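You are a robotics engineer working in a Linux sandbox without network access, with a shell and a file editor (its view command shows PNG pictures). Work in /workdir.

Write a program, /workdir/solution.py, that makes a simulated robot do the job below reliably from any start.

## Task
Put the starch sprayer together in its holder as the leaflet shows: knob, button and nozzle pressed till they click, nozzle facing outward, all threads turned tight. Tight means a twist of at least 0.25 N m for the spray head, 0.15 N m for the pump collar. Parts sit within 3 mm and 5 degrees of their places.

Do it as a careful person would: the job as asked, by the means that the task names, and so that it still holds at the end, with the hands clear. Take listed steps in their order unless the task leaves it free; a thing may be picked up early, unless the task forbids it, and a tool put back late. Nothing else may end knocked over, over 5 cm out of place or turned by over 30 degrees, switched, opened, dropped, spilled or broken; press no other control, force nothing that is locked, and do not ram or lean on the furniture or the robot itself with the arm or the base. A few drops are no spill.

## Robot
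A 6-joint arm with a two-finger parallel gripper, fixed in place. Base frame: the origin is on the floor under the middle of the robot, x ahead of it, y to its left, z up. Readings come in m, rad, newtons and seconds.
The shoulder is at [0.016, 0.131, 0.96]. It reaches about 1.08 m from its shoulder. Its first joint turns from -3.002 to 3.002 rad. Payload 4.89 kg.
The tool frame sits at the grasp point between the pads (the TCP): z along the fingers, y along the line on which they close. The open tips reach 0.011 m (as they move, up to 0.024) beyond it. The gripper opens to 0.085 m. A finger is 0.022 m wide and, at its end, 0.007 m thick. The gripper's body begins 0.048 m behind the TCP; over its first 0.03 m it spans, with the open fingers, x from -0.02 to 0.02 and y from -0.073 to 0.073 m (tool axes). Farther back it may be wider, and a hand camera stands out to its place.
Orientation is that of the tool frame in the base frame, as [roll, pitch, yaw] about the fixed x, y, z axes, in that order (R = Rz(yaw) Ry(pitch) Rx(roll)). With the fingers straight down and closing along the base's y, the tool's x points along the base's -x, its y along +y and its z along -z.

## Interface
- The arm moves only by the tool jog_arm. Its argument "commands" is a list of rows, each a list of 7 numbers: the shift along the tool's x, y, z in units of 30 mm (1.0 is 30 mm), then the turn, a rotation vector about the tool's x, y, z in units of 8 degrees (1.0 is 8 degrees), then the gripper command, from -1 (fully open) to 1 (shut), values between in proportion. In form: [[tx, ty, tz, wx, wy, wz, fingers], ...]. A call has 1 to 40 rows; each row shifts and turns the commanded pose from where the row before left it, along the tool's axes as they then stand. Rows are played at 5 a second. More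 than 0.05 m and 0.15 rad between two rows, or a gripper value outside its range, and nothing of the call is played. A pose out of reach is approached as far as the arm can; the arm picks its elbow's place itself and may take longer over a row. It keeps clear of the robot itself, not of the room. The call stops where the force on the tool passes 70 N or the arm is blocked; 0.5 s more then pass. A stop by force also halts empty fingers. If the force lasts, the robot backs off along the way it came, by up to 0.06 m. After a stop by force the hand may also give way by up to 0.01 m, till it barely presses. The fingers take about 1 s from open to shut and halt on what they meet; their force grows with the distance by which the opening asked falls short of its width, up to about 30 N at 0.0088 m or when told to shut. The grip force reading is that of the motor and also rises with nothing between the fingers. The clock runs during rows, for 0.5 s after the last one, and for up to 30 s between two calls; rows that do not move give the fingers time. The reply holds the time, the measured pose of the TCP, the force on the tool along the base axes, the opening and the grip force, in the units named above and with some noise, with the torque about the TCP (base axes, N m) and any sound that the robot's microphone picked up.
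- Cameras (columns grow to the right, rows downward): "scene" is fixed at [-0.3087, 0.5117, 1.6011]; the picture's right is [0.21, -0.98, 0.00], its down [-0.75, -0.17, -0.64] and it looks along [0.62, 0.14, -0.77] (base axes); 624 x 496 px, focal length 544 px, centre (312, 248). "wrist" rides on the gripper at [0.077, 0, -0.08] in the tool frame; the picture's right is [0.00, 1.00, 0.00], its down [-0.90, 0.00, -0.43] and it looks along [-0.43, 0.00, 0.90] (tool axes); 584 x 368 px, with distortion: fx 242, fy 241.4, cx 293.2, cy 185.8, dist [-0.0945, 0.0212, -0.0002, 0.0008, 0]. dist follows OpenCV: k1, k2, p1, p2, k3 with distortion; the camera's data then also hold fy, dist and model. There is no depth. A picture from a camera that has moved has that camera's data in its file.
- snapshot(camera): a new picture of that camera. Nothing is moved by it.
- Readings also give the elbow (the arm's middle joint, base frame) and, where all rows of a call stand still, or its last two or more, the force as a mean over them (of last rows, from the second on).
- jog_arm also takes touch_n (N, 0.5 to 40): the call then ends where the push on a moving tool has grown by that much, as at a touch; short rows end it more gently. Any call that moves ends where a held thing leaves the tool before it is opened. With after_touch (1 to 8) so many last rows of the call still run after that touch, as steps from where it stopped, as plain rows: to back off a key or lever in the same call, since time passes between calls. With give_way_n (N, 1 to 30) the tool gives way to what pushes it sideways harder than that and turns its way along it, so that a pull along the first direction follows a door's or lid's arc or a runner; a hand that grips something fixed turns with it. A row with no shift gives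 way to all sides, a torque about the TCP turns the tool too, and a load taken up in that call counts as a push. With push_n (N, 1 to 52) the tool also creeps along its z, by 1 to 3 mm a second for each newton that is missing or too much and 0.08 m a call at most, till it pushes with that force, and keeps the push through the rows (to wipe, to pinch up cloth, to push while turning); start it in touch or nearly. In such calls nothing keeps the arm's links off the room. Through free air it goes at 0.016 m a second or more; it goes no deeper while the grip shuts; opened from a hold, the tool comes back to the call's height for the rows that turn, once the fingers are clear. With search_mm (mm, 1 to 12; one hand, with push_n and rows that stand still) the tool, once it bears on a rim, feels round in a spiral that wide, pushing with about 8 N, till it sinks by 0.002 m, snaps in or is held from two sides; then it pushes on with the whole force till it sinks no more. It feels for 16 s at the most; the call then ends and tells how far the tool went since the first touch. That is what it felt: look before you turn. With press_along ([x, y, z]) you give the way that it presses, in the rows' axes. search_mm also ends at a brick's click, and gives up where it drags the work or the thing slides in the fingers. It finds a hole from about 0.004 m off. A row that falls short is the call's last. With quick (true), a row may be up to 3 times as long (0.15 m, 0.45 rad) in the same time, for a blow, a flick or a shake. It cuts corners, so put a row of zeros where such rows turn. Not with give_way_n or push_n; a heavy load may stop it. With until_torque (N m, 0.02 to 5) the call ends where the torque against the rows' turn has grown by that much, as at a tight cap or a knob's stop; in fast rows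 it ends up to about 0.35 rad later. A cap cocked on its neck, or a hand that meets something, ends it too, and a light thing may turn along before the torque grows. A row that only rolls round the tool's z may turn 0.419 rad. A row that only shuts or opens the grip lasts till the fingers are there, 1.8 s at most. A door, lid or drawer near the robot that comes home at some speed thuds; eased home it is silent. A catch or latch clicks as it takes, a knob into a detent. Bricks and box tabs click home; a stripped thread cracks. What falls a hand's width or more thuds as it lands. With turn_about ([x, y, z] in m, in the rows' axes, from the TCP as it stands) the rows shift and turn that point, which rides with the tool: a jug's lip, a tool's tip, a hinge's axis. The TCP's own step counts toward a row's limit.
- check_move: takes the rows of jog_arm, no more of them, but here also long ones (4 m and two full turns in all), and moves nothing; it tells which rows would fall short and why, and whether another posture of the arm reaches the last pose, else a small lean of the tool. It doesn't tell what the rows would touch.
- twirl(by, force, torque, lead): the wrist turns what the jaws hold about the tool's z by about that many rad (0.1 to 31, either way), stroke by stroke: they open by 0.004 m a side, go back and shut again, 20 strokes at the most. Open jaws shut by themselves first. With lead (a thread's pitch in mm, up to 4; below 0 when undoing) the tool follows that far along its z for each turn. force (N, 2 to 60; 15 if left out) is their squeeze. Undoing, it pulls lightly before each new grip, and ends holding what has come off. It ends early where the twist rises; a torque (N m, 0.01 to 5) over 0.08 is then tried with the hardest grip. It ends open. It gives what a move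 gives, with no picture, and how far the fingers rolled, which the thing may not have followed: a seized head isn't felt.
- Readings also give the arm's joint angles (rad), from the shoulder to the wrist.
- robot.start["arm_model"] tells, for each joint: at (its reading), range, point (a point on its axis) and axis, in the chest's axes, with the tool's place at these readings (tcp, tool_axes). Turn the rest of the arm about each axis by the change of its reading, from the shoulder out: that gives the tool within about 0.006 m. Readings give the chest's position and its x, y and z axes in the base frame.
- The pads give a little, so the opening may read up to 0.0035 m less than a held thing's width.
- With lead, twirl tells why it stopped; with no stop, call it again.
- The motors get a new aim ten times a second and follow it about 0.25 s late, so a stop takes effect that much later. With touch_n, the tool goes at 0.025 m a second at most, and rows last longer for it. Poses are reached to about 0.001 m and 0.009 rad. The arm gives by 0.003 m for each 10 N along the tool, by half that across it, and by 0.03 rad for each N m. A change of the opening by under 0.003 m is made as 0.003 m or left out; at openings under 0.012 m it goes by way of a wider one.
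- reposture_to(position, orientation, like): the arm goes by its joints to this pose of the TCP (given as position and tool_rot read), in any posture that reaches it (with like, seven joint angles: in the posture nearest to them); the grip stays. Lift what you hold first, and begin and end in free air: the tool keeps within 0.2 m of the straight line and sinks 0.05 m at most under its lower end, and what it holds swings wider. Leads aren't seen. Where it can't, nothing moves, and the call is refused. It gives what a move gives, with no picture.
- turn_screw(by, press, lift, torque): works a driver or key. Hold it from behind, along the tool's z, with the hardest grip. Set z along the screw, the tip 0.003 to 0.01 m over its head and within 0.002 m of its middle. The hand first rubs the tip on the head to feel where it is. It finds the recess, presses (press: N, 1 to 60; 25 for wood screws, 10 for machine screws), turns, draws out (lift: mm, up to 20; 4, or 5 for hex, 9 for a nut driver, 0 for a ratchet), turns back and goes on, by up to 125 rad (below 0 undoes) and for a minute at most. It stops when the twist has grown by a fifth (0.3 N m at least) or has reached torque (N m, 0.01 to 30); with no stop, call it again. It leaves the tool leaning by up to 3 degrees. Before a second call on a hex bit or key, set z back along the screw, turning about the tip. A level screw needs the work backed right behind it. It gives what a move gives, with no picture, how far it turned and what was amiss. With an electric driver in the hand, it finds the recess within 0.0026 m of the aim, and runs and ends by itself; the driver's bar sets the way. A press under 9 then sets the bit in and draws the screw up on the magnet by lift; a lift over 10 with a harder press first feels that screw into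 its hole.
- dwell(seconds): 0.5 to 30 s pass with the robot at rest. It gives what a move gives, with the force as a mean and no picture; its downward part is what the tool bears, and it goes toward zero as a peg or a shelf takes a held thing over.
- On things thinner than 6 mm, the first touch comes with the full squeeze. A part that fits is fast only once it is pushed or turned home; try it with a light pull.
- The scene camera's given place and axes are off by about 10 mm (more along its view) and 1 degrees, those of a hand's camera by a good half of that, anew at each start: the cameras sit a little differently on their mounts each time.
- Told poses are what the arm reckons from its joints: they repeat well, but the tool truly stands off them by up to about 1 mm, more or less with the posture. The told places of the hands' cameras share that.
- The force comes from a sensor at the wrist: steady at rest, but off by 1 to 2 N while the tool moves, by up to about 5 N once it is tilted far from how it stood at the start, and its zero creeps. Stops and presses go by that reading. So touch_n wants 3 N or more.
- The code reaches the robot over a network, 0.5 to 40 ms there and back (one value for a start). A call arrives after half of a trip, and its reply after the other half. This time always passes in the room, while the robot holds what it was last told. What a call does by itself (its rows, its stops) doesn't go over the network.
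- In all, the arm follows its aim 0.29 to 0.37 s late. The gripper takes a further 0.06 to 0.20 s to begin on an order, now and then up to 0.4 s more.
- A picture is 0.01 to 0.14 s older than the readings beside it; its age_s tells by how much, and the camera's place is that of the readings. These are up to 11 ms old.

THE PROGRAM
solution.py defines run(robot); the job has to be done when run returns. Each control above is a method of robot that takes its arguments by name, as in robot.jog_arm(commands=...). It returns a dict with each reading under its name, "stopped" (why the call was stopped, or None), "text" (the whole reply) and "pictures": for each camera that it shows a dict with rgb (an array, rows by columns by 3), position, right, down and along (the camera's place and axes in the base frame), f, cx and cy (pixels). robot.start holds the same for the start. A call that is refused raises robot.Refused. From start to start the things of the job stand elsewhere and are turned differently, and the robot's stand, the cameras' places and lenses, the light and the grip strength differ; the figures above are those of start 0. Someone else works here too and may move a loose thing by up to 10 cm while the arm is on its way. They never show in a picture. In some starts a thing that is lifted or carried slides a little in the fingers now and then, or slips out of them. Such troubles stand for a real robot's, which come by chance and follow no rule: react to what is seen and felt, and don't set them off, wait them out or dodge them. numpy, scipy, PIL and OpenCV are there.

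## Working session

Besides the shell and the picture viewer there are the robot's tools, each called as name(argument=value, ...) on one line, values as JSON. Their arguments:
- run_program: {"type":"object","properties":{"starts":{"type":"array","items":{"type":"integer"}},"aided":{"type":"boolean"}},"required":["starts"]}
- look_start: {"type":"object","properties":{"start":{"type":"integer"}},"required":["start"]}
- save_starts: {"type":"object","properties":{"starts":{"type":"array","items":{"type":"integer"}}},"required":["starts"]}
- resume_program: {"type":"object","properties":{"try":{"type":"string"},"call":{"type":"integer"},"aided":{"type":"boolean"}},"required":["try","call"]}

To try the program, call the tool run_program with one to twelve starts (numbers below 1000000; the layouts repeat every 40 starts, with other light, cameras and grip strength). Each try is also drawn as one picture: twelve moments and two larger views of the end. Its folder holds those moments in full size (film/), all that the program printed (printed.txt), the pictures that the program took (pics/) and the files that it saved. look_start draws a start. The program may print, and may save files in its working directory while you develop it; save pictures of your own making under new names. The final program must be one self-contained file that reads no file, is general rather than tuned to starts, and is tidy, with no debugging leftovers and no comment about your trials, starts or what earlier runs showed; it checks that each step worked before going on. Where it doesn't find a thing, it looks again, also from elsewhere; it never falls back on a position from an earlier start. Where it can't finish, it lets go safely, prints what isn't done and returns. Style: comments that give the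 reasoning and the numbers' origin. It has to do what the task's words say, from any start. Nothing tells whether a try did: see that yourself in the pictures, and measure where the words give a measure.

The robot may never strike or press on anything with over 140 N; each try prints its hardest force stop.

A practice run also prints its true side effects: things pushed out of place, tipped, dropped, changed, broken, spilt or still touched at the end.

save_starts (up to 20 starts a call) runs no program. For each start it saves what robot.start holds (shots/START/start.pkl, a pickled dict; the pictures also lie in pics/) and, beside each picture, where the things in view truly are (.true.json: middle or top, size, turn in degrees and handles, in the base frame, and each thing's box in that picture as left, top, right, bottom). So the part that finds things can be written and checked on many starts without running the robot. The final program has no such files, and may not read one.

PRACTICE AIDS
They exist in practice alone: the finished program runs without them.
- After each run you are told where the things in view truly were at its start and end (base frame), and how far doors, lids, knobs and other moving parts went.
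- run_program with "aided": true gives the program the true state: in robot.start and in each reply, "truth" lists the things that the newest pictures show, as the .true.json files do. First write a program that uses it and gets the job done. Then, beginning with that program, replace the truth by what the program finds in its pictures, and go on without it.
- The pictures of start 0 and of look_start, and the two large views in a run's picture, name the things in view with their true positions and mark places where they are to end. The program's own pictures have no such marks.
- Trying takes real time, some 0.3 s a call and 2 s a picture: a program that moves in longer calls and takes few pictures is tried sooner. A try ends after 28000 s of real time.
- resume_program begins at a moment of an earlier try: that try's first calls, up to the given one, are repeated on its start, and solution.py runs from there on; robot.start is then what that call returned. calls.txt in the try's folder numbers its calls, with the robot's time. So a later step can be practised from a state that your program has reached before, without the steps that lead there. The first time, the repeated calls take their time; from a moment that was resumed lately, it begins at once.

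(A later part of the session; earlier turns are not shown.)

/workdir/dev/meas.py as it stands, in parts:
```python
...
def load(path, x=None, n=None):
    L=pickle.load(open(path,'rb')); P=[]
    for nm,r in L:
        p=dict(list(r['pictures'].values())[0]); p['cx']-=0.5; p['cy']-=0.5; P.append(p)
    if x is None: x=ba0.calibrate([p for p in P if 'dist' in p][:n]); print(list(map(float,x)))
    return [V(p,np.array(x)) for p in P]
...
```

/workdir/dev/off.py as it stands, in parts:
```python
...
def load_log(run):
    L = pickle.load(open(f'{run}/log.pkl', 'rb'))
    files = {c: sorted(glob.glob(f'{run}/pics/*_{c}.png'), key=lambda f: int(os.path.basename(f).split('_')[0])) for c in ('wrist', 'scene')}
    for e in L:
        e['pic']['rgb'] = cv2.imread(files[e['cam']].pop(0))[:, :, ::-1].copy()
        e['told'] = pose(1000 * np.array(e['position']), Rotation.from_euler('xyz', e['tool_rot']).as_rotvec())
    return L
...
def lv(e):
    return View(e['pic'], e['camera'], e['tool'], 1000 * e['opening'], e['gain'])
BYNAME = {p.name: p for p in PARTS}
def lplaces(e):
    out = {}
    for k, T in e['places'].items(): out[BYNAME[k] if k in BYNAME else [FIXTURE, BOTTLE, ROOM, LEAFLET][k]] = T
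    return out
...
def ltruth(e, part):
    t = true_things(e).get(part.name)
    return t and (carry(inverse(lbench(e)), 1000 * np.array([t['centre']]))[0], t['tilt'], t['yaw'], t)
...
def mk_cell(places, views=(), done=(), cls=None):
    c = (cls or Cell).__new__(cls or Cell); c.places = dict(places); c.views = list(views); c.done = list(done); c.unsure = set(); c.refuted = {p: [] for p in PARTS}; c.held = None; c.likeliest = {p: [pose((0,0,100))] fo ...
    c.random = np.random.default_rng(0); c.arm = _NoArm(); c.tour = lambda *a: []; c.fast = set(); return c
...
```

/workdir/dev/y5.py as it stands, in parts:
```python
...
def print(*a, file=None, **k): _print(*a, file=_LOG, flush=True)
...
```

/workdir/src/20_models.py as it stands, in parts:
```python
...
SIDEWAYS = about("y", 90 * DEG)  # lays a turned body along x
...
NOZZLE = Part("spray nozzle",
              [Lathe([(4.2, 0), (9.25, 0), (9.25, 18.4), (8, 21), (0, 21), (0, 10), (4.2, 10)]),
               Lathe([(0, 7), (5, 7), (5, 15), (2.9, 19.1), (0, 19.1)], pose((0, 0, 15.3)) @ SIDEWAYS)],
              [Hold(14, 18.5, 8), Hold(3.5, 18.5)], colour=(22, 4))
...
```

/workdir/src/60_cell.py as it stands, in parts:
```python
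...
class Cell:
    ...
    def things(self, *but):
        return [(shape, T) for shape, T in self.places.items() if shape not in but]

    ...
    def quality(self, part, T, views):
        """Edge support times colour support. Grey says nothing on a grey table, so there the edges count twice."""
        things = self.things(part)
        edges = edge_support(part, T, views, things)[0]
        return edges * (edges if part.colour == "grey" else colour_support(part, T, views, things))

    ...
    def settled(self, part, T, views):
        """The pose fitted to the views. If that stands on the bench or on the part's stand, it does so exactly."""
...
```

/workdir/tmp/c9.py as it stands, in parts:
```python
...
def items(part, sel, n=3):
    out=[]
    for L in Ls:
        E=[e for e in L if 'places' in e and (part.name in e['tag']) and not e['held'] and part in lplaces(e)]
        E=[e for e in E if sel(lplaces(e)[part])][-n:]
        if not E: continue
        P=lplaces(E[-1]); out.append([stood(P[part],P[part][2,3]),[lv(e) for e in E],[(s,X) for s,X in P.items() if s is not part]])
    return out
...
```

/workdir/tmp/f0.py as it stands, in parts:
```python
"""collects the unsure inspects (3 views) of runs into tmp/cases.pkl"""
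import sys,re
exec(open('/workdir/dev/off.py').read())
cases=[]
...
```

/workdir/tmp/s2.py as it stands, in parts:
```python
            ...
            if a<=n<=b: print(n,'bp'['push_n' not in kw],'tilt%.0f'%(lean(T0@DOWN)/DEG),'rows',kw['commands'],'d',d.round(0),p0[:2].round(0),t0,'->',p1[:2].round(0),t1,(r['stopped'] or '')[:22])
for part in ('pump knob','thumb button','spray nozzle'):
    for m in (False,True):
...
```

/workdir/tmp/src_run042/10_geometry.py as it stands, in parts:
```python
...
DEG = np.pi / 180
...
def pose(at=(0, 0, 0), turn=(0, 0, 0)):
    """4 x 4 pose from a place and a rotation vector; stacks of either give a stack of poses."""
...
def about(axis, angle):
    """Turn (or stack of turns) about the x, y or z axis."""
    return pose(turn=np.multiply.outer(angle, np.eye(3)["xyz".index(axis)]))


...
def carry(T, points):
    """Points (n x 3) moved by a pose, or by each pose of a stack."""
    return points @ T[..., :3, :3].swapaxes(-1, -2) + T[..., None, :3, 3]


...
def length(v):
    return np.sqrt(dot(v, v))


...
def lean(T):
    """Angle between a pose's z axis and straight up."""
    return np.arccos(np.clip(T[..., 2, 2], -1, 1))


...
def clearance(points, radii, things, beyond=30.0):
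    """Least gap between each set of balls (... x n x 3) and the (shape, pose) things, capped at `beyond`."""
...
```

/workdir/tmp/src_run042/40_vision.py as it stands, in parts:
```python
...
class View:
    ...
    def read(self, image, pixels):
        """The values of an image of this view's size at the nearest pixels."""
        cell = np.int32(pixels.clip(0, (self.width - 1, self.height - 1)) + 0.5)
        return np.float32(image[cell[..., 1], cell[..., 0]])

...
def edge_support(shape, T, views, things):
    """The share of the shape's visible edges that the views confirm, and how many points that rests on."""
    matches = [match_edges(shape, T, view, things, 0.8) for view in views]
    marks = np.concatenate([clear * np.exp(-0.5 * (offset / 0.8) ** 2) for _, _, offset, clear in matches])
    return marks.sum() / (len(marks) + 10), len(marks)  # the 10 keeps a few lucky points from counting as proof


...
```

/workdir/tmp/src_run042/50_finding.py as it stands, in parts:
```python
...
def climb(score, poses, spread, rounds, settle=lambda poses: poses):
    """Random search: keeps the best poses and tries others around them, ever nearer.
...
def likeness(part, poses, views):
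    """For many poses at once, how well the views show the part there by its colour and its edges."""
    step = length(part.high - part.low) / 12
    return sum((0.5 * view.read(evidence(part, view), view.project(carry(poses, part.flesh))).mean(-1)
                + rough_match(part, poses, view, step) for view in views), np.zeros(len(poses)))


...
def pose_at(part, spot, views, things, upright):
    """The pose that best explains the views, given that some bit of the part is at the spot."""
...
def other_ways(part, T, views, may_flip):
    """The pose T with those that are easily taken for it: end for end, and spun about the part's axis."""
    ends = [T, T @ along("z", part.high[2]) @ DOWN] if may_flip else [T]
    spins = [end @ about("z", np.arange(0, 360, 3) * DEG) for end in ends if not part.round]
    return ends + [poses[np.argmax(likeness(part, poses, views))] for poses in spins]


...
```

```bash
cd /workdir; cat > tmp/f1.py <<'EOF'
"""f1.py k: candidate fits for every second case -> tmp/fits{k}.pkl"""
import sys
exec(open('/workdir/dev/off.py').read())
cases=pickle.load(open('tmp/cases.pkl','rb')); k=int(sys.argv[1])
rng=np.random.default_rng(0)
sel=[c for c in cases if c['part'] in('thumb button','spray nozzle','pump knob') and (abs(c['est']-c['true'])>15 or rng.random()<0.35)][k::2]
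def lying_at(part, spot, views, things):
    def score(poses): return likeness(part, poses @ pose(-part.middle), views)
    def settle(poses):
        lowest = carry(poses, part.skin - part.middle)[..., 2].min(-1)
        poses[:, 2, 3] -= lowest * (lowest < 6); return poses
    random = np.random.default_rng(2); n=2500
    turns = about("z", random.uniform(-np.pi, np.pi, n)); turns=turns@SIDEWAYS@turns[::-1]
    poses = pose(spot) @ turns @ pose(part.middle - random.choice(part.flesh, n))
    return climb(score, settle(poses), (5, 5, 3, 0, 0, 15), 6, settle) @ pose(-part.middle)
out=[]
for c in sel:
    part=BYNAME[c['part']]; es=c['es']
    for e in es: e['pic']['rgb']=cv2.imread(e['file'])[:,:,::-1].copy(); e['told']=pose(1000*np.array(e['position']),Rotation.from_euler('xyz',e['tool_rot']).as_rotvec())
    views=[lv(e) for e in es]; P=lplaces(es[-1]); cell=mk_cell(P,views); T=P[part]; things=cell.things(part)
    tr=[t for t in (ltruth(e,part) for e in es) if t]
    if not tr: continue
    spot=carry(T,part.skin).mean(0); res=[]
    for tag,G in (('old',other_ways(part,T,views,True)),('free',other_ways(part,pose_at(part,spot,views,things,False),views,True)),('lying',other_ways(part,lying_at(part,spot,views,things),views,True))):
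        for g in G:
            F=cell.settled(part,g,views); q=cell.quality(part,F,views); n=edge_support(part,F,views,things)[1]
            mid=carry(F,(part.middle+(4.5-part.middle[0] if part is NOZZLE else 0,0,0))[None])[0]
            res.append((tag,q,n,lean(F)/DEG,clearance(carry(F,part.skin),0,things),length(mid-tr[0][0]),F))
    out.append((c['run'],c['n'],c['part'],c['est'],c['true'],res))
    for e in es: del e['pic']['rgb']
pickle.dump(out,open(f'tmp/fits{k}.pkl','wb')); print(len(out),time.process_time())
EOF
cat > tmp/f2.py <<'EOF'
import pickle, numpy as np, collections
R=pickle.load(open('tmp/fits0.pkl','rb'))+pickle.load(open('tmp/fits1.pkl','rb'))
print(collections.Counter((r[2][-3:],r[4]//10*10,(r[3]+15)//30*30) for r in R if abs(r[3]-r[4])>15).most_common(12))
for tags in (('old','free'),('old','free','lying')):
  for bonus,sink in ((1,99),(1.15,99),(1.3,99),(1.6,99),(1,8),(1.3,8),(1.3,5),(1.6,5)):
    s=collections.Counter()
    for run,n,part,est,true,res in R:
        def merit(x):
            tag,q,c,ln,cl,d,F=x
            return q*(abs(cl)<5)*c**.25*(max(bonus,1.1) if ln<10 else bonus if abs(ln-91)<10 or ln>170 else 1)*np.exp(-.5*(cl/sink)**2*4)
        b=max((x for x in res if x[0] in tags),key=merit)
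        s[part[-3:],'was bad' if abs(est-true)>15 else 'was ok']+=abs(b[3]-true)>15 or b[5]>3.5
    print(len(tags),bonus,sink,sorted(s.items()) if bonus==1 and sink==99 else [v for k,v in sorted(s.items())])
EOF
export OMP_NUM_THREADS=1 OPENBLAS_NUM_THREADS=1; python tmp/f1.py 0 & python tmp/f1.py 1 & wait; python tmp/f2.py
```

```text
103 161.854276202
102 163.498624237
[(('ton', 90, 150), 28), (('ton', 90, 180), 27), (('zle', 90, 150), 15), (('ton', 50, 30), 8), (('zle', 90, 30), 7), (('ton', 90, 0), 6), (('ton', 90, 30), 5), (('zle', 90, 180), 5), (('zle', 90, 60), 3), (('zle', 90, 120), 3), (('ton', 50, 150), 3), (('ton', 90, 120), 2)]
2 1 99 [(('nob', 'was bad'), np.int64(1)), (('nob', 'was ok'), np.int64(0)), (('ton', 'was bad'), np.int64(84)), (('ton', 'was ok'), np.int64(1)), (('zle', 'was bad'), np.int64(35)), (('zle', 'was ok'), np.int64(0))]
2 1.15 99 [np.int64(1), np.int64(0), np.int64(84), np.int64(1), np.int64(35), np.int64(0)]
2 1.3 99 [np.int64(1), np.int64(0), np.int64(84), np.int64(0), np.int64(35), np.int64(0)]
2 1.6 99 [np.int64(1), np.int64(0), np.int64(84), np.int64(0), np.int64(35), np.int64(0)]
2 1 8 [np.int64(1), np.int64(0), np.int64(84), np.int64(1), np.int64(35), np.int64(0)]
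2 1.3 8 [np.int64(1), np.int64(0), np.int64(84), np.int64(0), np.int64(35), np.int64(0)]
2 1.3 5 [np.int64(1), np.int64(0), np.int64(84), np.int64(0), np.int64(35), np.int64(0)]
2 1.6 5 [np.int64(1), np.int64(0), np.int64(84), np.int64(0), np.int64(35), np.int64(0)]
3 1 99 [(('nob', 'was bad'), np.int64(0)), (('nob', 'was ok'), np.int64(0)), (('ton', 'was bad'), np.int64(38)), (('ton', 'was ok'), np.int64(0)), (('zle', 'was bad'), np.int64(10)), (('zle', 'was ok'), np.int64(0))]
3 1.15 99 [np.int64(0), np.int64(0), np.int64(39), np.int64(0), np.int64(10), np.int64(0)]
3 1.3 99 [np.int64(0), np.int64(0), np.int64(39), np.int64(0), np.int64(10), np.int64(0)]
3 1.6 99 [np.int64(0), np.int64(0), np.int64(37), np.int64(0), np.int64(10), np.int64(0)]
3 1 8 [np.int64(0), np.int64(0), np.int64(38), np.int64(0), np.int64(10), np.int64(0)]
3 1.3 8 [np.int64(0), np.int64(0), np.int64(38), np.int64(0), np.int64(10), np.int64(0)]
3 1.3 5 [np.int64(0), np.int64(0), np.int64(38), np.int64(0), np.int64(10), np.int64(0)]
3 1.6 5 [np.int64(0), np.int64(0), np.int64(37), np.int64(0), np.int64(10), np.int64(0)]
```

```bash
cd /workdir; ls; wc -l src/*.py; cat build.sh
```

```text
__pycache__
build.sh
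dev
pics
runs
shots
solution.py
src
start0
tmp
   270 src/10_geometry.py
   122 src/20_models.py
   157 src/30_arm.py
   227 src/40_vision.py
   188 src/50_finding.py
   393 src/60_cell.py
   248 src/70_plans.py
   456 src/80_job.py
  2061 total
#!/bin/bash
# build.sh [extra dev files]: solution.py = the sources, then any dev files
cd /workdir; cat src/*.py "$@" > solution.py; python -m py_compile solution.py && wc -l solution.py
```

```bash
cd /workdir; cat src/50_*.py; cat tmp/f1.py; cat tmp/f2.py
```

```text
# ---------------------------------------------------------------- finding things

def ramp(value, zero, one):
    """A soft threshold: 0 at `zero`, 1 at `one`."""
    return np.clip((value - zero) / (one - zero), 0, 1)


def best(candidates):
    """Of (score, pose) pairs, the one that scores highest."""
    return max(candidates, key=lambda candidate: candidate[0], default=(0, None))


def peaks(scores, places, apart, count):
    """Indices of the highest scores above zero whose places lie well apart."""
    scores, found = scores.copy(), []
    while len(found) < count and scores.max(initial=0) > 0:
        found.append(np.argmax(scores))
        scores[length(places - places[found[-1]]) < apart] = 0
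    return found


def climb(score, poses, spread, rounds, settle=lambda poses: poses):
    """Random search: keeps the best poses and tries others around them, ever nearer.
    `spread` is in mm along and degrees about the frame's axes."""
    random = np.random.default_rng(1)
    for k in range(rounds):
        kept = np.resize(poses[np.argsort(-in_batches(score, poses))[:12]], (300, 4, 4))
        jolt = random.normal(size=(300, 6)) * spread * 0.65 ** k
        jolt[:12] = 0
        poses = settle(pose(kept[:, :3, 3] + jolt[:, :3], jolt[:, 3:] * DEG) @ pose(-kept[:, :3, 3]) @ kept)
    return poses[np.argmax(score(poses))]


def find_bench(view, reach, turn, height):
    """How well the fixture's edges match the view, and its pose, sought within `reach` mm and `turn` degrees.

    Whatever the light's cast, the wooden stands are browner than the table round them and than the bottle."""
    red, green, blue = cv2.split(view.rgb)
    brown = cv2.GaussianBlur(ramp(np.minimum(red - green, green - blue) / (red + 20), 0, 0.3), (0, 0), 2)
    around = np.column_stack(grid(np.arange(-220, 190, 45.0), np.arange(-200, 170, 45.0), [0]))
    around = np.vstack([around[FIXTURE.distance(around) > 20], np.tile([0, 0, 75], (12, 1))])  # table and bottle
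    wood = FIXTURE.filling(40)

    def colour(poses):
        inside, outside = (view.read(brown, view.project(carry(poses, points))).mean(-1) for points in (wood, around))
        return inside - outside

    def score(poses):
        return colour(poses) + rough_match(LANDMARKS, poses, view, 12)

    x, y, turn = grid(*[np.arange(-reach, reach + 1, 20.0)] * 2, np.arange(-turn, turn + 1, 10) * DEG)
    places = np.column_stack([x, y, 0 * x + height])
    shown = view.sees(places, [])
    poses = pose(places[shown], np.outer(turn[shown], UP))
    found = []
    ends = carry(poses, np.array([[-150.0, 0, 0], [0, 0, 0]])).reshape(-1, 6)  # of the rack and the holder
    for k in peaks(in_batches(colour, poses), ends, 70, 12):
        T = climb(score, poses[k:k + 1], (12, 12, 0, 0, 0, 6), 7)
        T = fit(LANDMARKS, T, [view], [(BOTTLE, T)], (10, 10, 10, 1, 1, 3), (3, 2, 1.5, 1))
        share, count = edge_support(LANDMARKS, T, [view], [(BOTTLE, T)])
        found.append((share * min(1, count / 300), stood(T, height)))  # under 300 points, little of it is in view
    return best(found)


def evidence(part, view):
    """How much each pixel looks like the part (0 to 1). The views are balanced so that the table reads 128."""
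    if part not in view.evidence:
        hue, saturation, value = cv2.split(cv2.cvtColor(view.rgb / 128, cv2.COLOR_RGB2HSV))
        if part.colour == "black":
            like = ramp(value, 0.6, 0.4) * ramp(saturation, 0.45, 0.25)
        elif part.colour == "grey":  # like the table: only light and shade set it off
            around = cv2.medianBlur(np.uint8(np.clip(100 * value, 1, 255)), 41) / 100
            like = ramp(np.abs(value / around - 1), 0.03, 0.25) * ramp(saturation, 0.45, 0.25)
        else:
            middle, width = part.colour
            like = np.exp(-0.5 * (wrap((hue - middle) * DEG) / (width * DEG)) ** 2) * ramp(saturation, 0.2, 0.45)
        view.evidence[part] = np.float16(cv2.GaussianBlur(np.float32(like), (0, 0), 1))
    return view.evidence[part]


def colour_support(part, T, views, things):
    """The share of the part's visible body that has its colour."""
    body = carry(T, part.flesh)
    marks = [view.read(evidence(part, view), view.project(body[view.sees(body, things)])) for view in views]
    return np.concatenate(marks).sum() / (sum(map(len, marks)) + 5)


def likeness(part, poses, views):
    """For many poses at once, how well the views show the part there by its colour and its edges."""
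    step = length(part.high - part.low) / 12
    return sum((0.5 * view.read(evidence(part, view), view.project(carry(poses, part.flesh))).mean(-1)
                + rough_match(part, poses, view, step) for view in views), np.zeros(len(poses)))


def likely_spots(part, views, things, heights, count):
    """Points over the bench, well apart, at which the views agree on the part's colour."""
    spots = np.column_stack(grid(np.arange(-450, 297, 5.0), np.arange(-405, 270, 5.0), heights))
    marks = np.array([view.read(evidence(part, view) * view.open, view.project(spots)) for view in views])
    worth = marks.sum(0) > 0.8  # about one clear sighting
    spots, marks, seen = spots[worth], marks[:, worth], []
    for view in views:
        behind = view.eye + (spots - view.eye) * view.eye[2] / (view.eye[2] - spots[:, 2:] + 1e-9)
        seen.append(view.sees(behind if part.colour in ("black", "grey") else spots, things))  # against bare table
    score = np.sum(marks * seen, 0) / (np.sum(seen, 0) + 1)
    return spots[peaks(score - 0.15, spots[:, :2], 25, count)]


def pose_at(part, spot, views, things, upright):
    """The pose that best explains the views, given that some bit of the part is at the spot."""
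    views = sorted((v for v in views if v.sees(spot[None], things)[0]), key=lambda v: length(v.eye - spot))[:4]

    def score(poses):
        return likeness(part, poses @ pose(-part.middle), views)

    def settle(poses):
        """What is nearly down on the bench, or sunk in it, rests on it."""
        lowest = carry(poses, part.skin - part.middle)[..., 2].min(-1)
        poses[:, 2, 3] -= lowest * (lowest < 6)
        return poses

    random = np.random.default_rng(2)
    count = 300 if upright else 2500
    turns = about("z", random.uniform(-np.pi, np.pi, count))
    if not upright:
        turns = turns @ about("y", np.arccos(random.uniform(-1.2, 1.2, count).clip(-1, 1))) @ turns[::-1]
    poses = pose(spot) @ turns @ pose(part.middle - random.choice(part.flesh, count))
    if upright:
        poses[:, 2, 3] = part.middle[2] + part.stands
        T = climb(score, poses, (5, 5, 0, 0, 0, 20), 4)
    else:
        T = climb(score, settle(poses), (5, 5, 3, 15, 15, 15), 6, settle)
    return T @ pose(-part.middle)


def other_ways(part, T, views, may_flip):
    """The pose T with those that are easily taken for it: end for end, and spun about the part's axis."""
    ends = [T, T @ along("z", part.high[2]) @ DOWN] if may_flip else [T]
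    spins = [end @ about("z", np.arange(0, 360, 3) * DEG) for end in ends if not part.round]
    return ends + [poses[np.argmax(likeness(part, poses, views))] for poses in spins]


def pose_in_hand(part, expected, view, tips):
    """The held part's pose: it may have slid along the pads, and a long one may have swung between them."""
    pivot = view.tool @ along("z", tips - 5)

    def likeliest(*ranges):
        x, z, swing = grid(*ranges)
        poses = pivot @ pose(np.column_stack([x, 0 * x, z])) @ about("y", swing * DEG) @ inverse(pivot) @ expected
        return poses[np.argmax(likeness(part, poses, [view]))]

    # Each try has a start, its freedom and the doubt against it. Across the pads, which are 22 mm wide, a part
    # can slide 14 mm at most and still be held.
    spin = 0.01 if part.round else 2
    level, free = (1, 0.3, 0.01, 0.01, 0.01, spin), (2, 0.3, 2, 1, 4, spin)
    tries = [(expected, level, 0), (likeliest(np.arange(-14, 14.1, 0.5), [0], [0]), level, 0.5), (expected, free, 1.3)]
    if part.high[2] > 40:
        tries += [(likeliest(np.arange(-12, 13, 2), np.arange(0, 11, 2), swings), free, 1.5)
                  for swings in ([0], np.r_[-12:13:3, -90:91:7.5])]
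    found = []
    for T, slack, doubt in tries:
        T = fit(part, T, [view], [], slack, (3, 2, 1.5, 1, 1, 0.7), view.tool)
        share, count = edge_support(part, T, [view], [])
        # One picture tells depth and swing poorly. A change must explain it better than chance would, and
        # chance goes with the root of the number of edge points in sight.
        found.append((share - doubt / np.sqrt(count + 1), T))
    return best(found)[1]


def white_balance(views):
    """Gains that make the grey table read 128 in each channel."""
    table = np.column_stack(grid(np.arange(-250, 280, 15.0), np.arange(-380, 180, 15.0), [0]))
    things = [(FIXTURE, HERE), (BOTTLE, HERE)]
    return 128 / np.median(np.vstack([v.read(v.rgb, v.project(table[v.sees(table, things)])) for v in views]), 0)


def find_nearby(shape, views, xs, ys, turns, step):
    """Of all these places and turns on the bench, the one at which the shape best matches the views."""
    x, y, turn = grid(xs, ys, turns * DEG)
    poses = pose(np.column_stack([x, y, 0 * x]), np.outer(turn, UP))
    return poses[np.argmax(in_batches(lambda some: sum(rough_match(shape, some, view, step) for view in views), poses))]


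def find_leaflet(views, things):
    """The leaflet leans somewhere at the back of the bench, and the hand has to keep off it."""
    T = find_nearby(SHEET, views, np.arange(-60, 100, 5.0), np.arange(150, 260, 4.0), np.arange(-9, 9.1, 1), 30)
    return fit(SHEET, T, views, things, (10, 10, 0.01, 0.01, 0.01, 2), (3, 2, 1.5, 1))
"""f1.py k: candidate fits for every second case -> tmp/fits{k}.pkl"""
import sys
exec(open('/workdir/dev/off.py').read())
cases=pickle.load(open('tmp/cases.pkl','rb')); k=int(sys.argv[1])
rng=np.random.default_rng(0)
sel=[c for c in cases if c['part'] in('thumb button','spray nozzle','pump knob') and (abs(c['est']-c['true'])>15 or rng.random()<0.35)][k::2]
def lying_at(part, spot, views, things):
    def score(poses): return likeness(part, poses @ pose(-part.middle), views)
    def settle(poses):
        lowest = carry(poses, part.skin - part.middle)[..., 2].min(-1)
        poses[:, 2, 3] -= lowest * (lowest < 6); return poses
    random = np.random.default_rng(2); n=2500
    turns = about("z", random.uniform(-np.pi, np.pi, n)); turns=turns@SIDEWAYS@turns[::-1]
    poses = pose(spot) @ turns @ pose(part.middle - random.choice(part.flesh, n))
    return climb(score, settle(poses), (5, 5, 3, 0, 0, 15), 6, settle) @ pose(-part.middle)
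out=[]
for c in sel:
    part=BYNAME[c['part']]; es=c['es']
    for e in es: e['pic']['rgb']=cv2.imread(e['file'])[:,:,::-1].copy(); e['told']=pose(1000*np.array(e['position']),Rotation.from_euler('xyz',e['tool_rot']).as_rotvec())
    views=[lv(e) for e in es]; P=lplaces(es[-1]); cell=mk_cell(P,views); T=P[part]; things=cell.things(part)
    tr=[t for t in (ltruth(e,part) for e in es) if t]
    if not tr: continue
    spot=carry(T,part.skin).mean(0); res=[]
    for tag,G in (('old',other_ways(part,T,views,True)),('free',other_ways(part,pose_at(part,spot,views,things,False),views,True)),('lying',other_ways(part,lying_at(part,spot,views,things),views,True))):
        for g in G:
            F=cell.settled(part,g,views); q=cell.quality(part,F,views); n=edge_support(part,F,views,things)[1]
            mid=carry(F,(part.middle+(4.5-part.middle[0] if part is NOZZLE else 0,0,0))[None])[0]
            res.append((tag,q,n,lean(F)/DEG,clearance(carry(F,part.skin),0,things),length(mid-tr[0][0]),F))
    out.append((c['run'],c['n'],c['part'],c['est'],c['true'],res))
    for e in es: del e['pic']['rgb']
pickle.dump(out,open(f'tmp/fits{k}.pkl','wb')); print(len(out),time.process_time())
import pickle, numpy as np, collections
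R=pickle.load(open('tmp/fits0.pkl','rb'))+pickle.load(open('tmp/fits1.pkl','rb'))
print(collections.Counter((r[2][-3:],r[4]//10*10,(r[3]+15)//30*30) for r in R if abs(r[3]-r[4])>15).most_common(12))
for tags in (('old','free'),('old','free','lying')):
  for bonus,sink in ((1,99),(1.15,99),(1.3,99),(1.6,99),(1,8),(1.3,8),(1.3,5),(1.6,5)):
    s=collections.Counter()
    for run,n,part,est,true,res in R:
        def merit(x):
            tag,q,c,ln,cl,d,F=x
            return q*(abs(cl)<5)*c**.25*(max(bonus,1.1) if ln<10 else bonus if abs(ln-91)<10 or ln>170 else 1)*np.exp(-.5*(cl/sink)**2*4)
        b=max((x for x in res if x[0] in tags),key=merit)
        s[part[-3:],'was bad' if abs(est-true)>15 else 'was ok']+=abs(b[3]-true)>15 or b[5]>3.5
    print(len(tags),bonus,sink,sorted(s.items()) if bonus==1 and sink==99 else [v for k,v in sorted(s.items())])
```

```bash
cd /workdir; cat src/60_*.py
```

```text
# ---------------------------------------------------------------- looking and moving about

def standing(x, y, z, towards, tilt=0):
    """Tool pose with the fingers down and the camera towards that bearing; a positive tilt lowers the camera."""
    return pose((x, y, z), towards * DEG * UP) @ DOWN @ about("y", -tilt * DEG)


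# Together the high views show every corner of the bench past the rack and the bottle. The low ones, with their
# slant, pin the camera's mount down.
HIGH_VIEWS = [standing(*v) for v in ((0, -170, 250, -90), (-40, 40, 250, -90), (110, 100, 230, 0, -18),
                                     (120, -90, 240, -20, -5), (-150, -60, 240, -170, 10), (-110, 110, 250, 160, -10))]
LOW_VIEWS = [standing(*v) for v in ((-50, -30, 165, -150, -25), (0, 30, 175, -90, 25), (10, -40, 170, -60, -25))]
HOME = standing(-40, -20, 280, -90)  # the fingertips 80 mm over the finished sprayer
OVER_ALL = 125  # clears the tallest loose part (114 mm), wherever it may stand
PLAUSIBLE = 0.2  # for edge support times colour support; clutter seldom gets nearly half of both right


class Cell:
    """What is known of the bench, and the ways to look at it and move over it."""

    def __init__(self, robot):
        self.robot, self.arm = robot, Arm(robot)
        self.mount, self.gain = HERE, 1.0  # the hand camera's true seat, and its white balance
        # Till the leaflet is found, the arm keeps off the whole back of the bench.
        self.places = {FIXTURE: HERE, BOTTLE: HERE, ROOM: HERE, LEAFLET: pose((20, 170, 0))}
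        self.done = []  # the parts that are fitted
        self.unsure = set()  # parts that may lie any way up
        # Where to look first for a part: where it was taken from or was going, and for the plunger in the rack.
        self.likeliest = {part: [] for part in PARTS}
        self.likeliest[PLUNGER] = [stood(hole.at, PLUNGER.stands) for hole in RACK_HOLES]
        self.refuted = {part: [] for part in PARTS}  # places that a closer look did not bear out
        self.views = []  # since anything last changed on the bench
        self.held, self.grip, self.width = None, HERE, 0.0  # the part in the hand, its pose there, the opening on it
        self.wary = False  # the arm has run into something that is not in the model
        self.random = np.random.default_rng(0)

    def things(self, *but):
        return [(shape, T) for shape, T in self.places.items() if shape not in but]

    def loose(self):
        return [part for part in PARTS if part not in self.done and part is not self.held]

    # -- moving

    @property
    def pace(self):
        """Millimetres a row in free air; a load goes gently, so as not to be flung if it comes loose."""
        return 25.0 if self.held else FAST_SHIFT

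    def route(self, goal):
        """Stops on a clear way to the goal: straight up, across, and straight down. Empty if there is none."""
        arm, start, things = self.arm, self.arm.tool, self.things()
        load = carry(self.grip, self.held.skin) if self.held else np.zeros((0, 3))
        reach = np.vstack([hand_balls(arm.opening)[0], load])
        hang = max(T[2, 3] - carry(T, reach)[:, 2].min() for T in (start, goal))
        ends = arm.gap(np.array([start, goal]), arm.opening, things, load)
        if ends[1] == OUT_OF_REACH:
            return []
        least = min(4, *ends) - 1  # 3 mm covers the models' error, unless an end of the way is tighter than that

        # A loose part may have been moved, so the hand stays over the tallest. The lower a load is carried, the
        # less it bounces if it falls; the plunger stays in its rack till it is its turn.
        floor = 22 + max((p.high[2] for p in self.loose() if p is not PLUNGER), default=0) if self.held else OVER_ALL

        def cost(stops):
            """One for each 10 mm, and more where a load is high or the way passes within 15 mm of something."""
            poses = np.concatenate([arm.between(a, b, 10, 0.08) for a, b in zip([start] + stops, stops)])
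            gaps = arm.gap(poses, arm.opening, things, load)
            rise = (poses[:, 2, 3] - hang - floor).clip(min=0) / 30 * bool(self.held)
            return np.sum(1 + rise + (15 - gaps).clip(min=0) ** 2 / 10) + 1e6 * (gaps.min() < least)

        def plain():
            for height in hang + np.array([floor, floor + 45, 160, 205, 255]):
                a, b = (raised(T, max(0, height - T[2, 3])) for T in (start, goal))
                across = pose(b[:3, 3] - a[:3, 3])
                yield from ([a, *via, b, goal] for via in ([], [across @ a], [inverse(across) @ b], [HOME]))
                if self.held and height < hang + 160 and a[2, 3] < goal[2, 3] - 20:
                    yield from staying_low(a)

        def staying_low(a):  # round the bottle if need be, and rising only near the goal
            for short, bearing in zip(*grid((70, 100, 130), np.arange(0, 360, 45) * DEG)):
                near = pose(short * about("z", bearing)[:3, 0]) @ goal
                low = raised(near, a[2, 3] - near[2, 3])
                half = (a + low)[:3, 3] / 2 * (1, 1, 0)
                wide = pose(unit(half) * max(length(half), 190) - low[:3, 3] * (1, 1, 0)) @ low
                yield from ([a, *via, low, near, goal] for via in ([], [wide]))

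        def roundabout():  # near the end of its reach the arm can rise only by drawing in
            inward = unit(carry(inverse(arm.bench), SHOULDER[None])[0] * (1, 1, 0))
            for k in range(80):
                a, b = (pose(self.random.choice([0, 40, 90]) * inward + self.random.uniform(0, 180) * UP) @ T
                        for T in (start, goal))
                via = standing(*self.random.uniform((-200, -300, OVER_ALL + hang, -180, -40), (150, 80, 380, 180, 40)))
                yield [a, via, b, goal]

        for ways in (plain, roundabout):
            options = list(ways())
            costs = [cost(stops) for stops in options]
            if min(costs) < 1e6:
                return options[np.argmin(costs)]
        return []

    def slipped(self):
        """Raises if the jaws have closed in on where the held part was."""
        if self.held and self.arm.opening < self.width - 0.5 * SQUEEZE:
            part, self.held = self.held, None
            self.lose(part)
            self.arm.note(self.robot.dwell(seconds=3))  # till it has stopped rolling
            self.views = []
            raise Trouble(f"the {part.name} left the fingers")

    def move(self, goal, step=FAST_SHIFT, **options):
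        """Straight to the goal. False if a touch that was asked for ended the move."""
        guard = {"touch_n": 15} if self.wary else {}  # three times what the force reading may drift
        for _ in range(4):
            arrived = self.arm.line(goal, step, **{**guard, **options})
            if "held thing" in self.arm.stopped:  # it may only have slid: see whether the jaws close in
                self.arm.shift((0, 0, 0), rest=4)
                self.slipped()
                continue
            self.slipped()
            if arrived or "touch_n" in options:
                return arrived
            self.wary = True
            break
        raise Trouble(f"the arm stopped: {self.arm.stopped}")

    def visit(self, goal):
        """Goes to the goal by a clear way. False if there is none."""
        stops = self.route(goal)
        for stop in stops:
            if length((stop - self.arm.tool)[:3, 3]) <= 2 and angle_between(stop, self.arm.tool) <= 1.5 * DEG:
                continue  # it is there already, as nearly as the arm reaches a pose
            if stop is goal:
                self.descend(stop)
            else:
                self.move(stop, self.pace)
        return bool(stops)

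    def descend(self, goal):
        """Straight to the goal. It goes slowly and ready to stop at a touch from where the hand passes near
        something, and wherever it sinks with a load or down among the loose parts."""
        start = self.arm.tool
        poses = self.arm.between(start, goal, 5, 0.08)
        safe = self.arm.gap(poses, self.arm.opening, self.things()) > 12
        if goal[2, 3] < start[2, 3] - 10:
            safe &= (poses[:, 2, 3] - tip_reach(self.arm.opening) > OVER_ALL) & (self.held is None)
        quick = np.cumprod(safe).sum()
        if quick:
            self.move(poses[quick - 1], self.pace)
        if quick < len(poses) and not self.move(goal, 5, touch_n=10):
            self.move(start, 10)
            raise Trouble("the hand touched something on its way down")

    def travel(self, goal):
        if not self.visit(goal):
            raise Trouble("no clear way for the arm")

    # -- looking

    def open_wide(self):
        """Opens the jaws out of the camera's way. The hand first leaves a place that is too tight for that."""
        if any(self.arm.gap(self.arm.tool[None], opening, self.things()) < 1 for opening in (WIDEST / 2, WIDEST)):
            self.travel(HOME)
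        self.arm.jaws(WIDEST)

    def picture(self):
        self.arm.shift((0, 0, 0), rest=1)  # a picture may be 0.14 s older than the pose told with it
        return self.robot.snapshot(camera="wrist")["pictures"]["wrist"], self.arm.told, self.arm.opening

    def view(self, picture, told, opening):
        back = inverse(self.arm.bench)
        return View(picture, back @ camera_pose(picture) @ self.mount, back @ told, opening, self.gain)

    def look(self):
        return self.view(*self.picture())

    def keep(self, views):
        self.views = (self.views + views)[-18:]  # each takes up to 9 MB

    def tour(self, poses, margin):
        """Pictures from those of the poses that the arm can take."""
        roomy = self.arm.gap(np.array(poses), self.arm.opening, self.things()) > margin
        return [self.picture() for T, fine in zip(poses, roomy) if fine and self.visit(T)]

    def anywhere(self, count):
        """Further places to look from, spread over the bench."""
        low, high = (-330, -300, 150, -180, -30), (200, 130, 280, 180, 40)
        return [standing(*self.random.uniform(low, high)) for _ in range(count)]

    def look_closely(self, points, count, *but):
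        """Views of the points from near by, past everything else and from well different sides."""
        arm, centre = self.arm, (points.min(0) + points.max(0)) / 2
        self.open_wide()
        spots = np.array([(25, 0, 40), (35, 65, 40), (35, -65, 40), (15, 0, 80), (25, 90, 80), (25, -90, 80),
                          (10, 0, 140), (10, 110, 160), (10, -110, 160)])  # in the tool frame, clear of the fingers
        turns = np.array([standing(0, 0, 0, towards, tilt) for towards in range(0, 360, 20) for tilt in (-25, 0, 25)])
        poses = (pose(centre) @ turns[:, None] @ pose(-spots)).reshape(-1, 4, 4)
        for opening, margin in ((WIDEST, 12), (WIDEST / 2, 5), (0, 5)):  # the jaws may be shut from there
            poses = poses[arm.gap(poses, opening, self.things()) > margin]
        eyes = carry(poses, LENS_AT[None])[:, 0]
        points = self.random.choice(points, 12)
        hidden = np.any([shape.hides(T, np.tile(points, (len(eyes), 1)), np.repeat(eyes, 12, 0))
                         for shape, T in self.things(*but)], 0).reshape(-1, 12).mean(1)
        size = np.ptp(points, axis=0).max()
        # From 125 mm a pixel is half a millimetre. Views 55 degrees apart tell depth about as well as width.
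        cost = 8 * hidden + np.abs(length(eyes - centre) - max(125, 1.4 * size)) / 50
        views = []
        while len(views) < count and cost.min(initial=np.inf) < np.inf:
            k = np.argmin(cost + 0.4 * np.abs(arm.joints(poses) - arm.joints(arm.tool)).sum(1))
            cost[k] = np.inf
            if self.visit(poses[k]):
                views.append(self.look())
                apart = np.arccos(np.clip(unit(eyes - centre) @ unit(eyes[k] - centre), -1, 1))
                cost += 6 * ramp(apart, 55 * DEG, 0)
        if not views:
            raise Trouble("no place to look from")
        self.keep(views)
        return views

    # -- the bench

    def find_the_bench(self):
        """Places the bench frame by the scene camera, and then more nearly by the hand camera."""
        arm, picture = self.arm, self.robot.start["pictures"]["scene"]
        for _ in range(4):
            support, bench = find_bench(View(picture, camera_pose(picture)), 1100, 180, TABLE)
            if support > 0.5:  # clutter can mimic up to 0.4 of the edges
                break
            # The arm may be in the way. Towards its own stand and upward it meets nothing.
            out = arm.told[:3, 3] * (1, 1, 0)
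            arm.shift(40 * UP - unit(out) * np.clip(length(out) - 380, 0, 120) + 70 * np.cross(UP, unit(out)))
            picture = self.robot.snapshot(camera="scene")["pictures"]["scene"]
        else:
            raise Trouble("the holder is not in view")
        arm.bench = bench
        # The scene camera may be 70 mm out, so the hand turns only once it is well away from the wall.
        arm.shift(HOME[:3, 3] - arm.tool[:3, 3])
        arm.jaws(WIDEST)
        for T in (HOME, along("y", -60) @ HOME, along("x", -60) @ HOME):
            self.move(T)
            support, bench = find_bench(self.look(), 120, 10, 0)
            if support > 0.45:
                arm.bench = arm.bench @ bench
                return
        raise Trouble("the holder is not where the scene camera showed it")

    def calibrate(self):
        """Finds the hand camera's seat and the bench frame to about 0.5 mm, the light's cast and the leaflet."""
        pictures = self.tour(HIGH_VIEWS, 20)
        for more in (LOW_VIEWS, self.anywhere(6), self.anywhere(6)):
            self.mount = calibrate([picture for picture, _, _ in pictures])
            for again in (False, True):  # the first fit makes it safe to go lower for more pictures
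                views = [self.view(*p) for p in pictures]
                T = find_nearby(LANDMARKS, views, *[np.arange(-24, 25, 3.0)] * 2, np.arange(-3, 3.1, 1.5), 12)
                T, seat = fit_mount(LANDMARKS, T, views, [(BOTTLE, T)], (5, 4, 3, 2, 1.5, 1, 0.7, 0.7))
                support = edge_support(LANDMARKS, T, views, [(BOTTLE, T)])[0]
                self.mount, self.arm.bench = self.mount @ seat, self.arm.bench @ stood(T, T[2, 3])
                if not again:
                    pictures += self.tour(more, 12)
            if support > 0.6:  # most edges then lie within a pixel of the model's
                break
        else:
            raise Trouble("the hand camera's pictures do not agree")
        self.gain = white_balance(views[:6])
        self.views = [self.view(*p) for p in pictures]
        self.places[LEAFLET] = find_leaflet(self.views, self.things(LEAFLET, ROOM))

    # -- the parts

    def quality(self, part, T, views):
        """Edge support times colour support. Grey says nothing on a grey table, so there the edges count twice."""
        things = self.things(part)
        edges = edge_support(part, T, views, things)[0]
        return edges * (edges if part.colour == "grey" else colour_support(part, T, views, things))

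    def can_rest(self, part, T):
        """A part neither floats nor sinks into things, except into the holes that are made for it."""
        if lean(T) < 20 * DEG and any(length((T - other)[:2, 3]) < 15 for other in self.likeliest[part]):
            return True
        return abs(clearance(carry(T, part.skin), 0, self.things(part))) < 5

    def best_of(self, part, guesses, views):
        """The best of the fits from these guesses: its quality and its pose. One that accounts for more edges, like
        a cap seen from its open side, counts for more, and upright gets the benefit of doubt."""
        def merit(found):
            quality, T = found
            count = edge_support(part, T, views, self.things(part))[1]
            return quality * count ** 0.25 * (1.1 if lean(T) < 10 * DEG else 1)

        fits = [self.settled(part, T, views) for T in guesses]
        return max(((self.quality(part, T, views) * self.can_rest(part, T), T) for T in fits), key=merit)

    def settled(self, part, T, views):
        """The pose fitted to the views. If that stands on the bench or on the part's stand, it does so exactly."""
        things = self.things(part)
        if len(views) > 1:
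            T = fit(part, T, views, things, (3, 3, 3, 8, 8, 8))
        if part is RING and lean(T) > 90 * DEG:  # it is the same either way up
            T = T @ pose(2 * RING.middle) @ DOWN
        for height in {0, part.stands}:
            if lean(T) < 9 * DEG and abs(T[2, 3] - height) < 2.5:
                return fit(part, stood(T, height), views, things, (3, 3, 0.01, 0.01, 0.01, 8), (3, 2, 1.5, 1, 1, 0.7))
        return T if len(views) > 1 else fit(part, T, views, things, (1, 1, 0.3, 1, 1, 2))

    def search(self, part, upright):
        """Looks for the part in the views so far, first where it is likeliest, and notes a plausible place."""
        # One that has fallen may lie on the bench, the holder, the rack or the sprayer.
        heights = [part.stands + 0.8 * part.high[2]] if upright else [5, 13, 25, 40, 82, 95, 125, 160]
        things = self.things(part)

        def judged(guesses):
            quality, T = self.best_of(part, guesses, self.views)
            middle = carry(T, part.middle[None])[0]
            return quality * 0.6 ** sum(length(middle - other) < 20 for other in self.refuted[part]), T

        found = [judged([T]) for T in self.likeliest[part]]
        for spot in likely_spots(part, self.views, things, heights, 8 if part.colour in ("black", "grey") else 3):
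            if any(quality > 2 * PLAUSIBLE for quality, _ in found):
                break
            guess = pose_at(part, spot, self.views, things, upright)
            found.append(judged(other_ways(part, guess, self.views, not upright)))
        quality, T = best(found)
        if quality > (1.2 if upright else 0.6) * PLAUSIBLE:  # a closer look follows on any find
            self.places[part] = T

    def take_stock(self, needed, upright=False):
        """Checks all loose parts from above and looks for those that have gone; for the needed ones, again and
        again from other places. With `upright`, they are first sought standing as they were laid out."""
        for attempt in range(4):
            if attempt or len(self.views) < 5:
                self.open_wide()
                self.keep([self.view(*p) for p in self.tour(self.anywhere(6) if attempt else HIGH_VIEWS, 12)])
            for part in self.loose():
                if part in self.places and self.gone(part, self.views):
                    self.lose(part)
            # The plainest parts first: once known, they no longer mislead the search for the others.
            for standing_only in (True, False) if upright else (False,):
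                for part in (TUBE, HEAD, KNOB, RING, COLLAR, NOZZLE, BUTTON, BARREL, PLUNGER):
                    if part in self.loose() and part not in self.places:
                        self.search(part, standing_only)
            if all(part in self.places for part in needed):
                return

    def lose(self, part):
        """Forgets where the part is, and which way up."""
        self.places.pop(part, None)
        self.unsure.add(part)

    def gone(self, part, views):
        """Whether the views show the part's place well, but not the part."""
        T, things = self.places[part], self.things(part)
        views = [v for v in views if v.sees(carry(T, part.flesh), things).mean() > 0.5]
        return bool(views) and self.quality(part, self.settled(part, T, views), views) < 0.7 * PLAUSIBLE

    def track_bottle(self, views):
        """The bottle has play in its holder. Follows it, with what is fitted, by its rim or by the head."""
        anchor, shape = (HEAD, HEAD) if HEAD in self.done else (BOTTLE, RIM)
        was = self.places[anchor]
        T = fit(shape, was, views, self.things(anchor), (2, 2, 1, 0.3, 0.3, 3 * (anchor is HEAD) + 0.01))
        for thing in [BOTTLE] + self.done:
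            self.places[thing] = T @ inverse(was) @ self.places[thing]

    def inspect(self, part):
        """Measures the part's pose from close by; raises if it is not there."""
        if part not in self.places:
            self.take_stock([part])
            if part not in self.places:
                raise Lost(f"the {part.name} is nowhere to be seen")
        T = self.places[part]
        points = carry(T, part.skin)
        on_bottle = points[:, 2].max() > 110 and np.hypot(*T[:2, 3]) < 80  # up at its neck, within the head's span
        if on_bottle:
            points = points[points[:, 2] > points[:, 2].max() - 25]  # the rest may be sunk in it
        views = self.look_closely(points, 3 if part in self.unsure else 2, part)
        if on_bottle:
            self.track_bottle(views)
        unsure = part in self.unsure
        quality, T = self.best_of(part, other_ways(part, T, views, unsure), views)
        quality *= 1 if unsure else 1.5  # just as it was expected, less evidence will do
        if unsure or quality < 2 * PLAUSIBLE:
            other = pose_at(part, points.mean(0), views, self.things(part), False)
            found = self.best_of(part, other_ways(part, other, views, True) + ([T] if unsure else []), views)
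            quality, T = found if unsure else best([(quality, T), found])
        if quality < PLAUSIBLE * (0.7 if part.colour == "grey" else 1):  # grey on grey shows fewer of its edges
            self.refuted[part].append(carry(self.places[part], part.middle[None])[0])
            self.views = views  # the older ones may show it where it no longer is
            self.lose(part)
            raise Trouble(f"the {part.name} is not where it was thought to be")
        self.places[part] = T
        self.unsure.discard(part)
```

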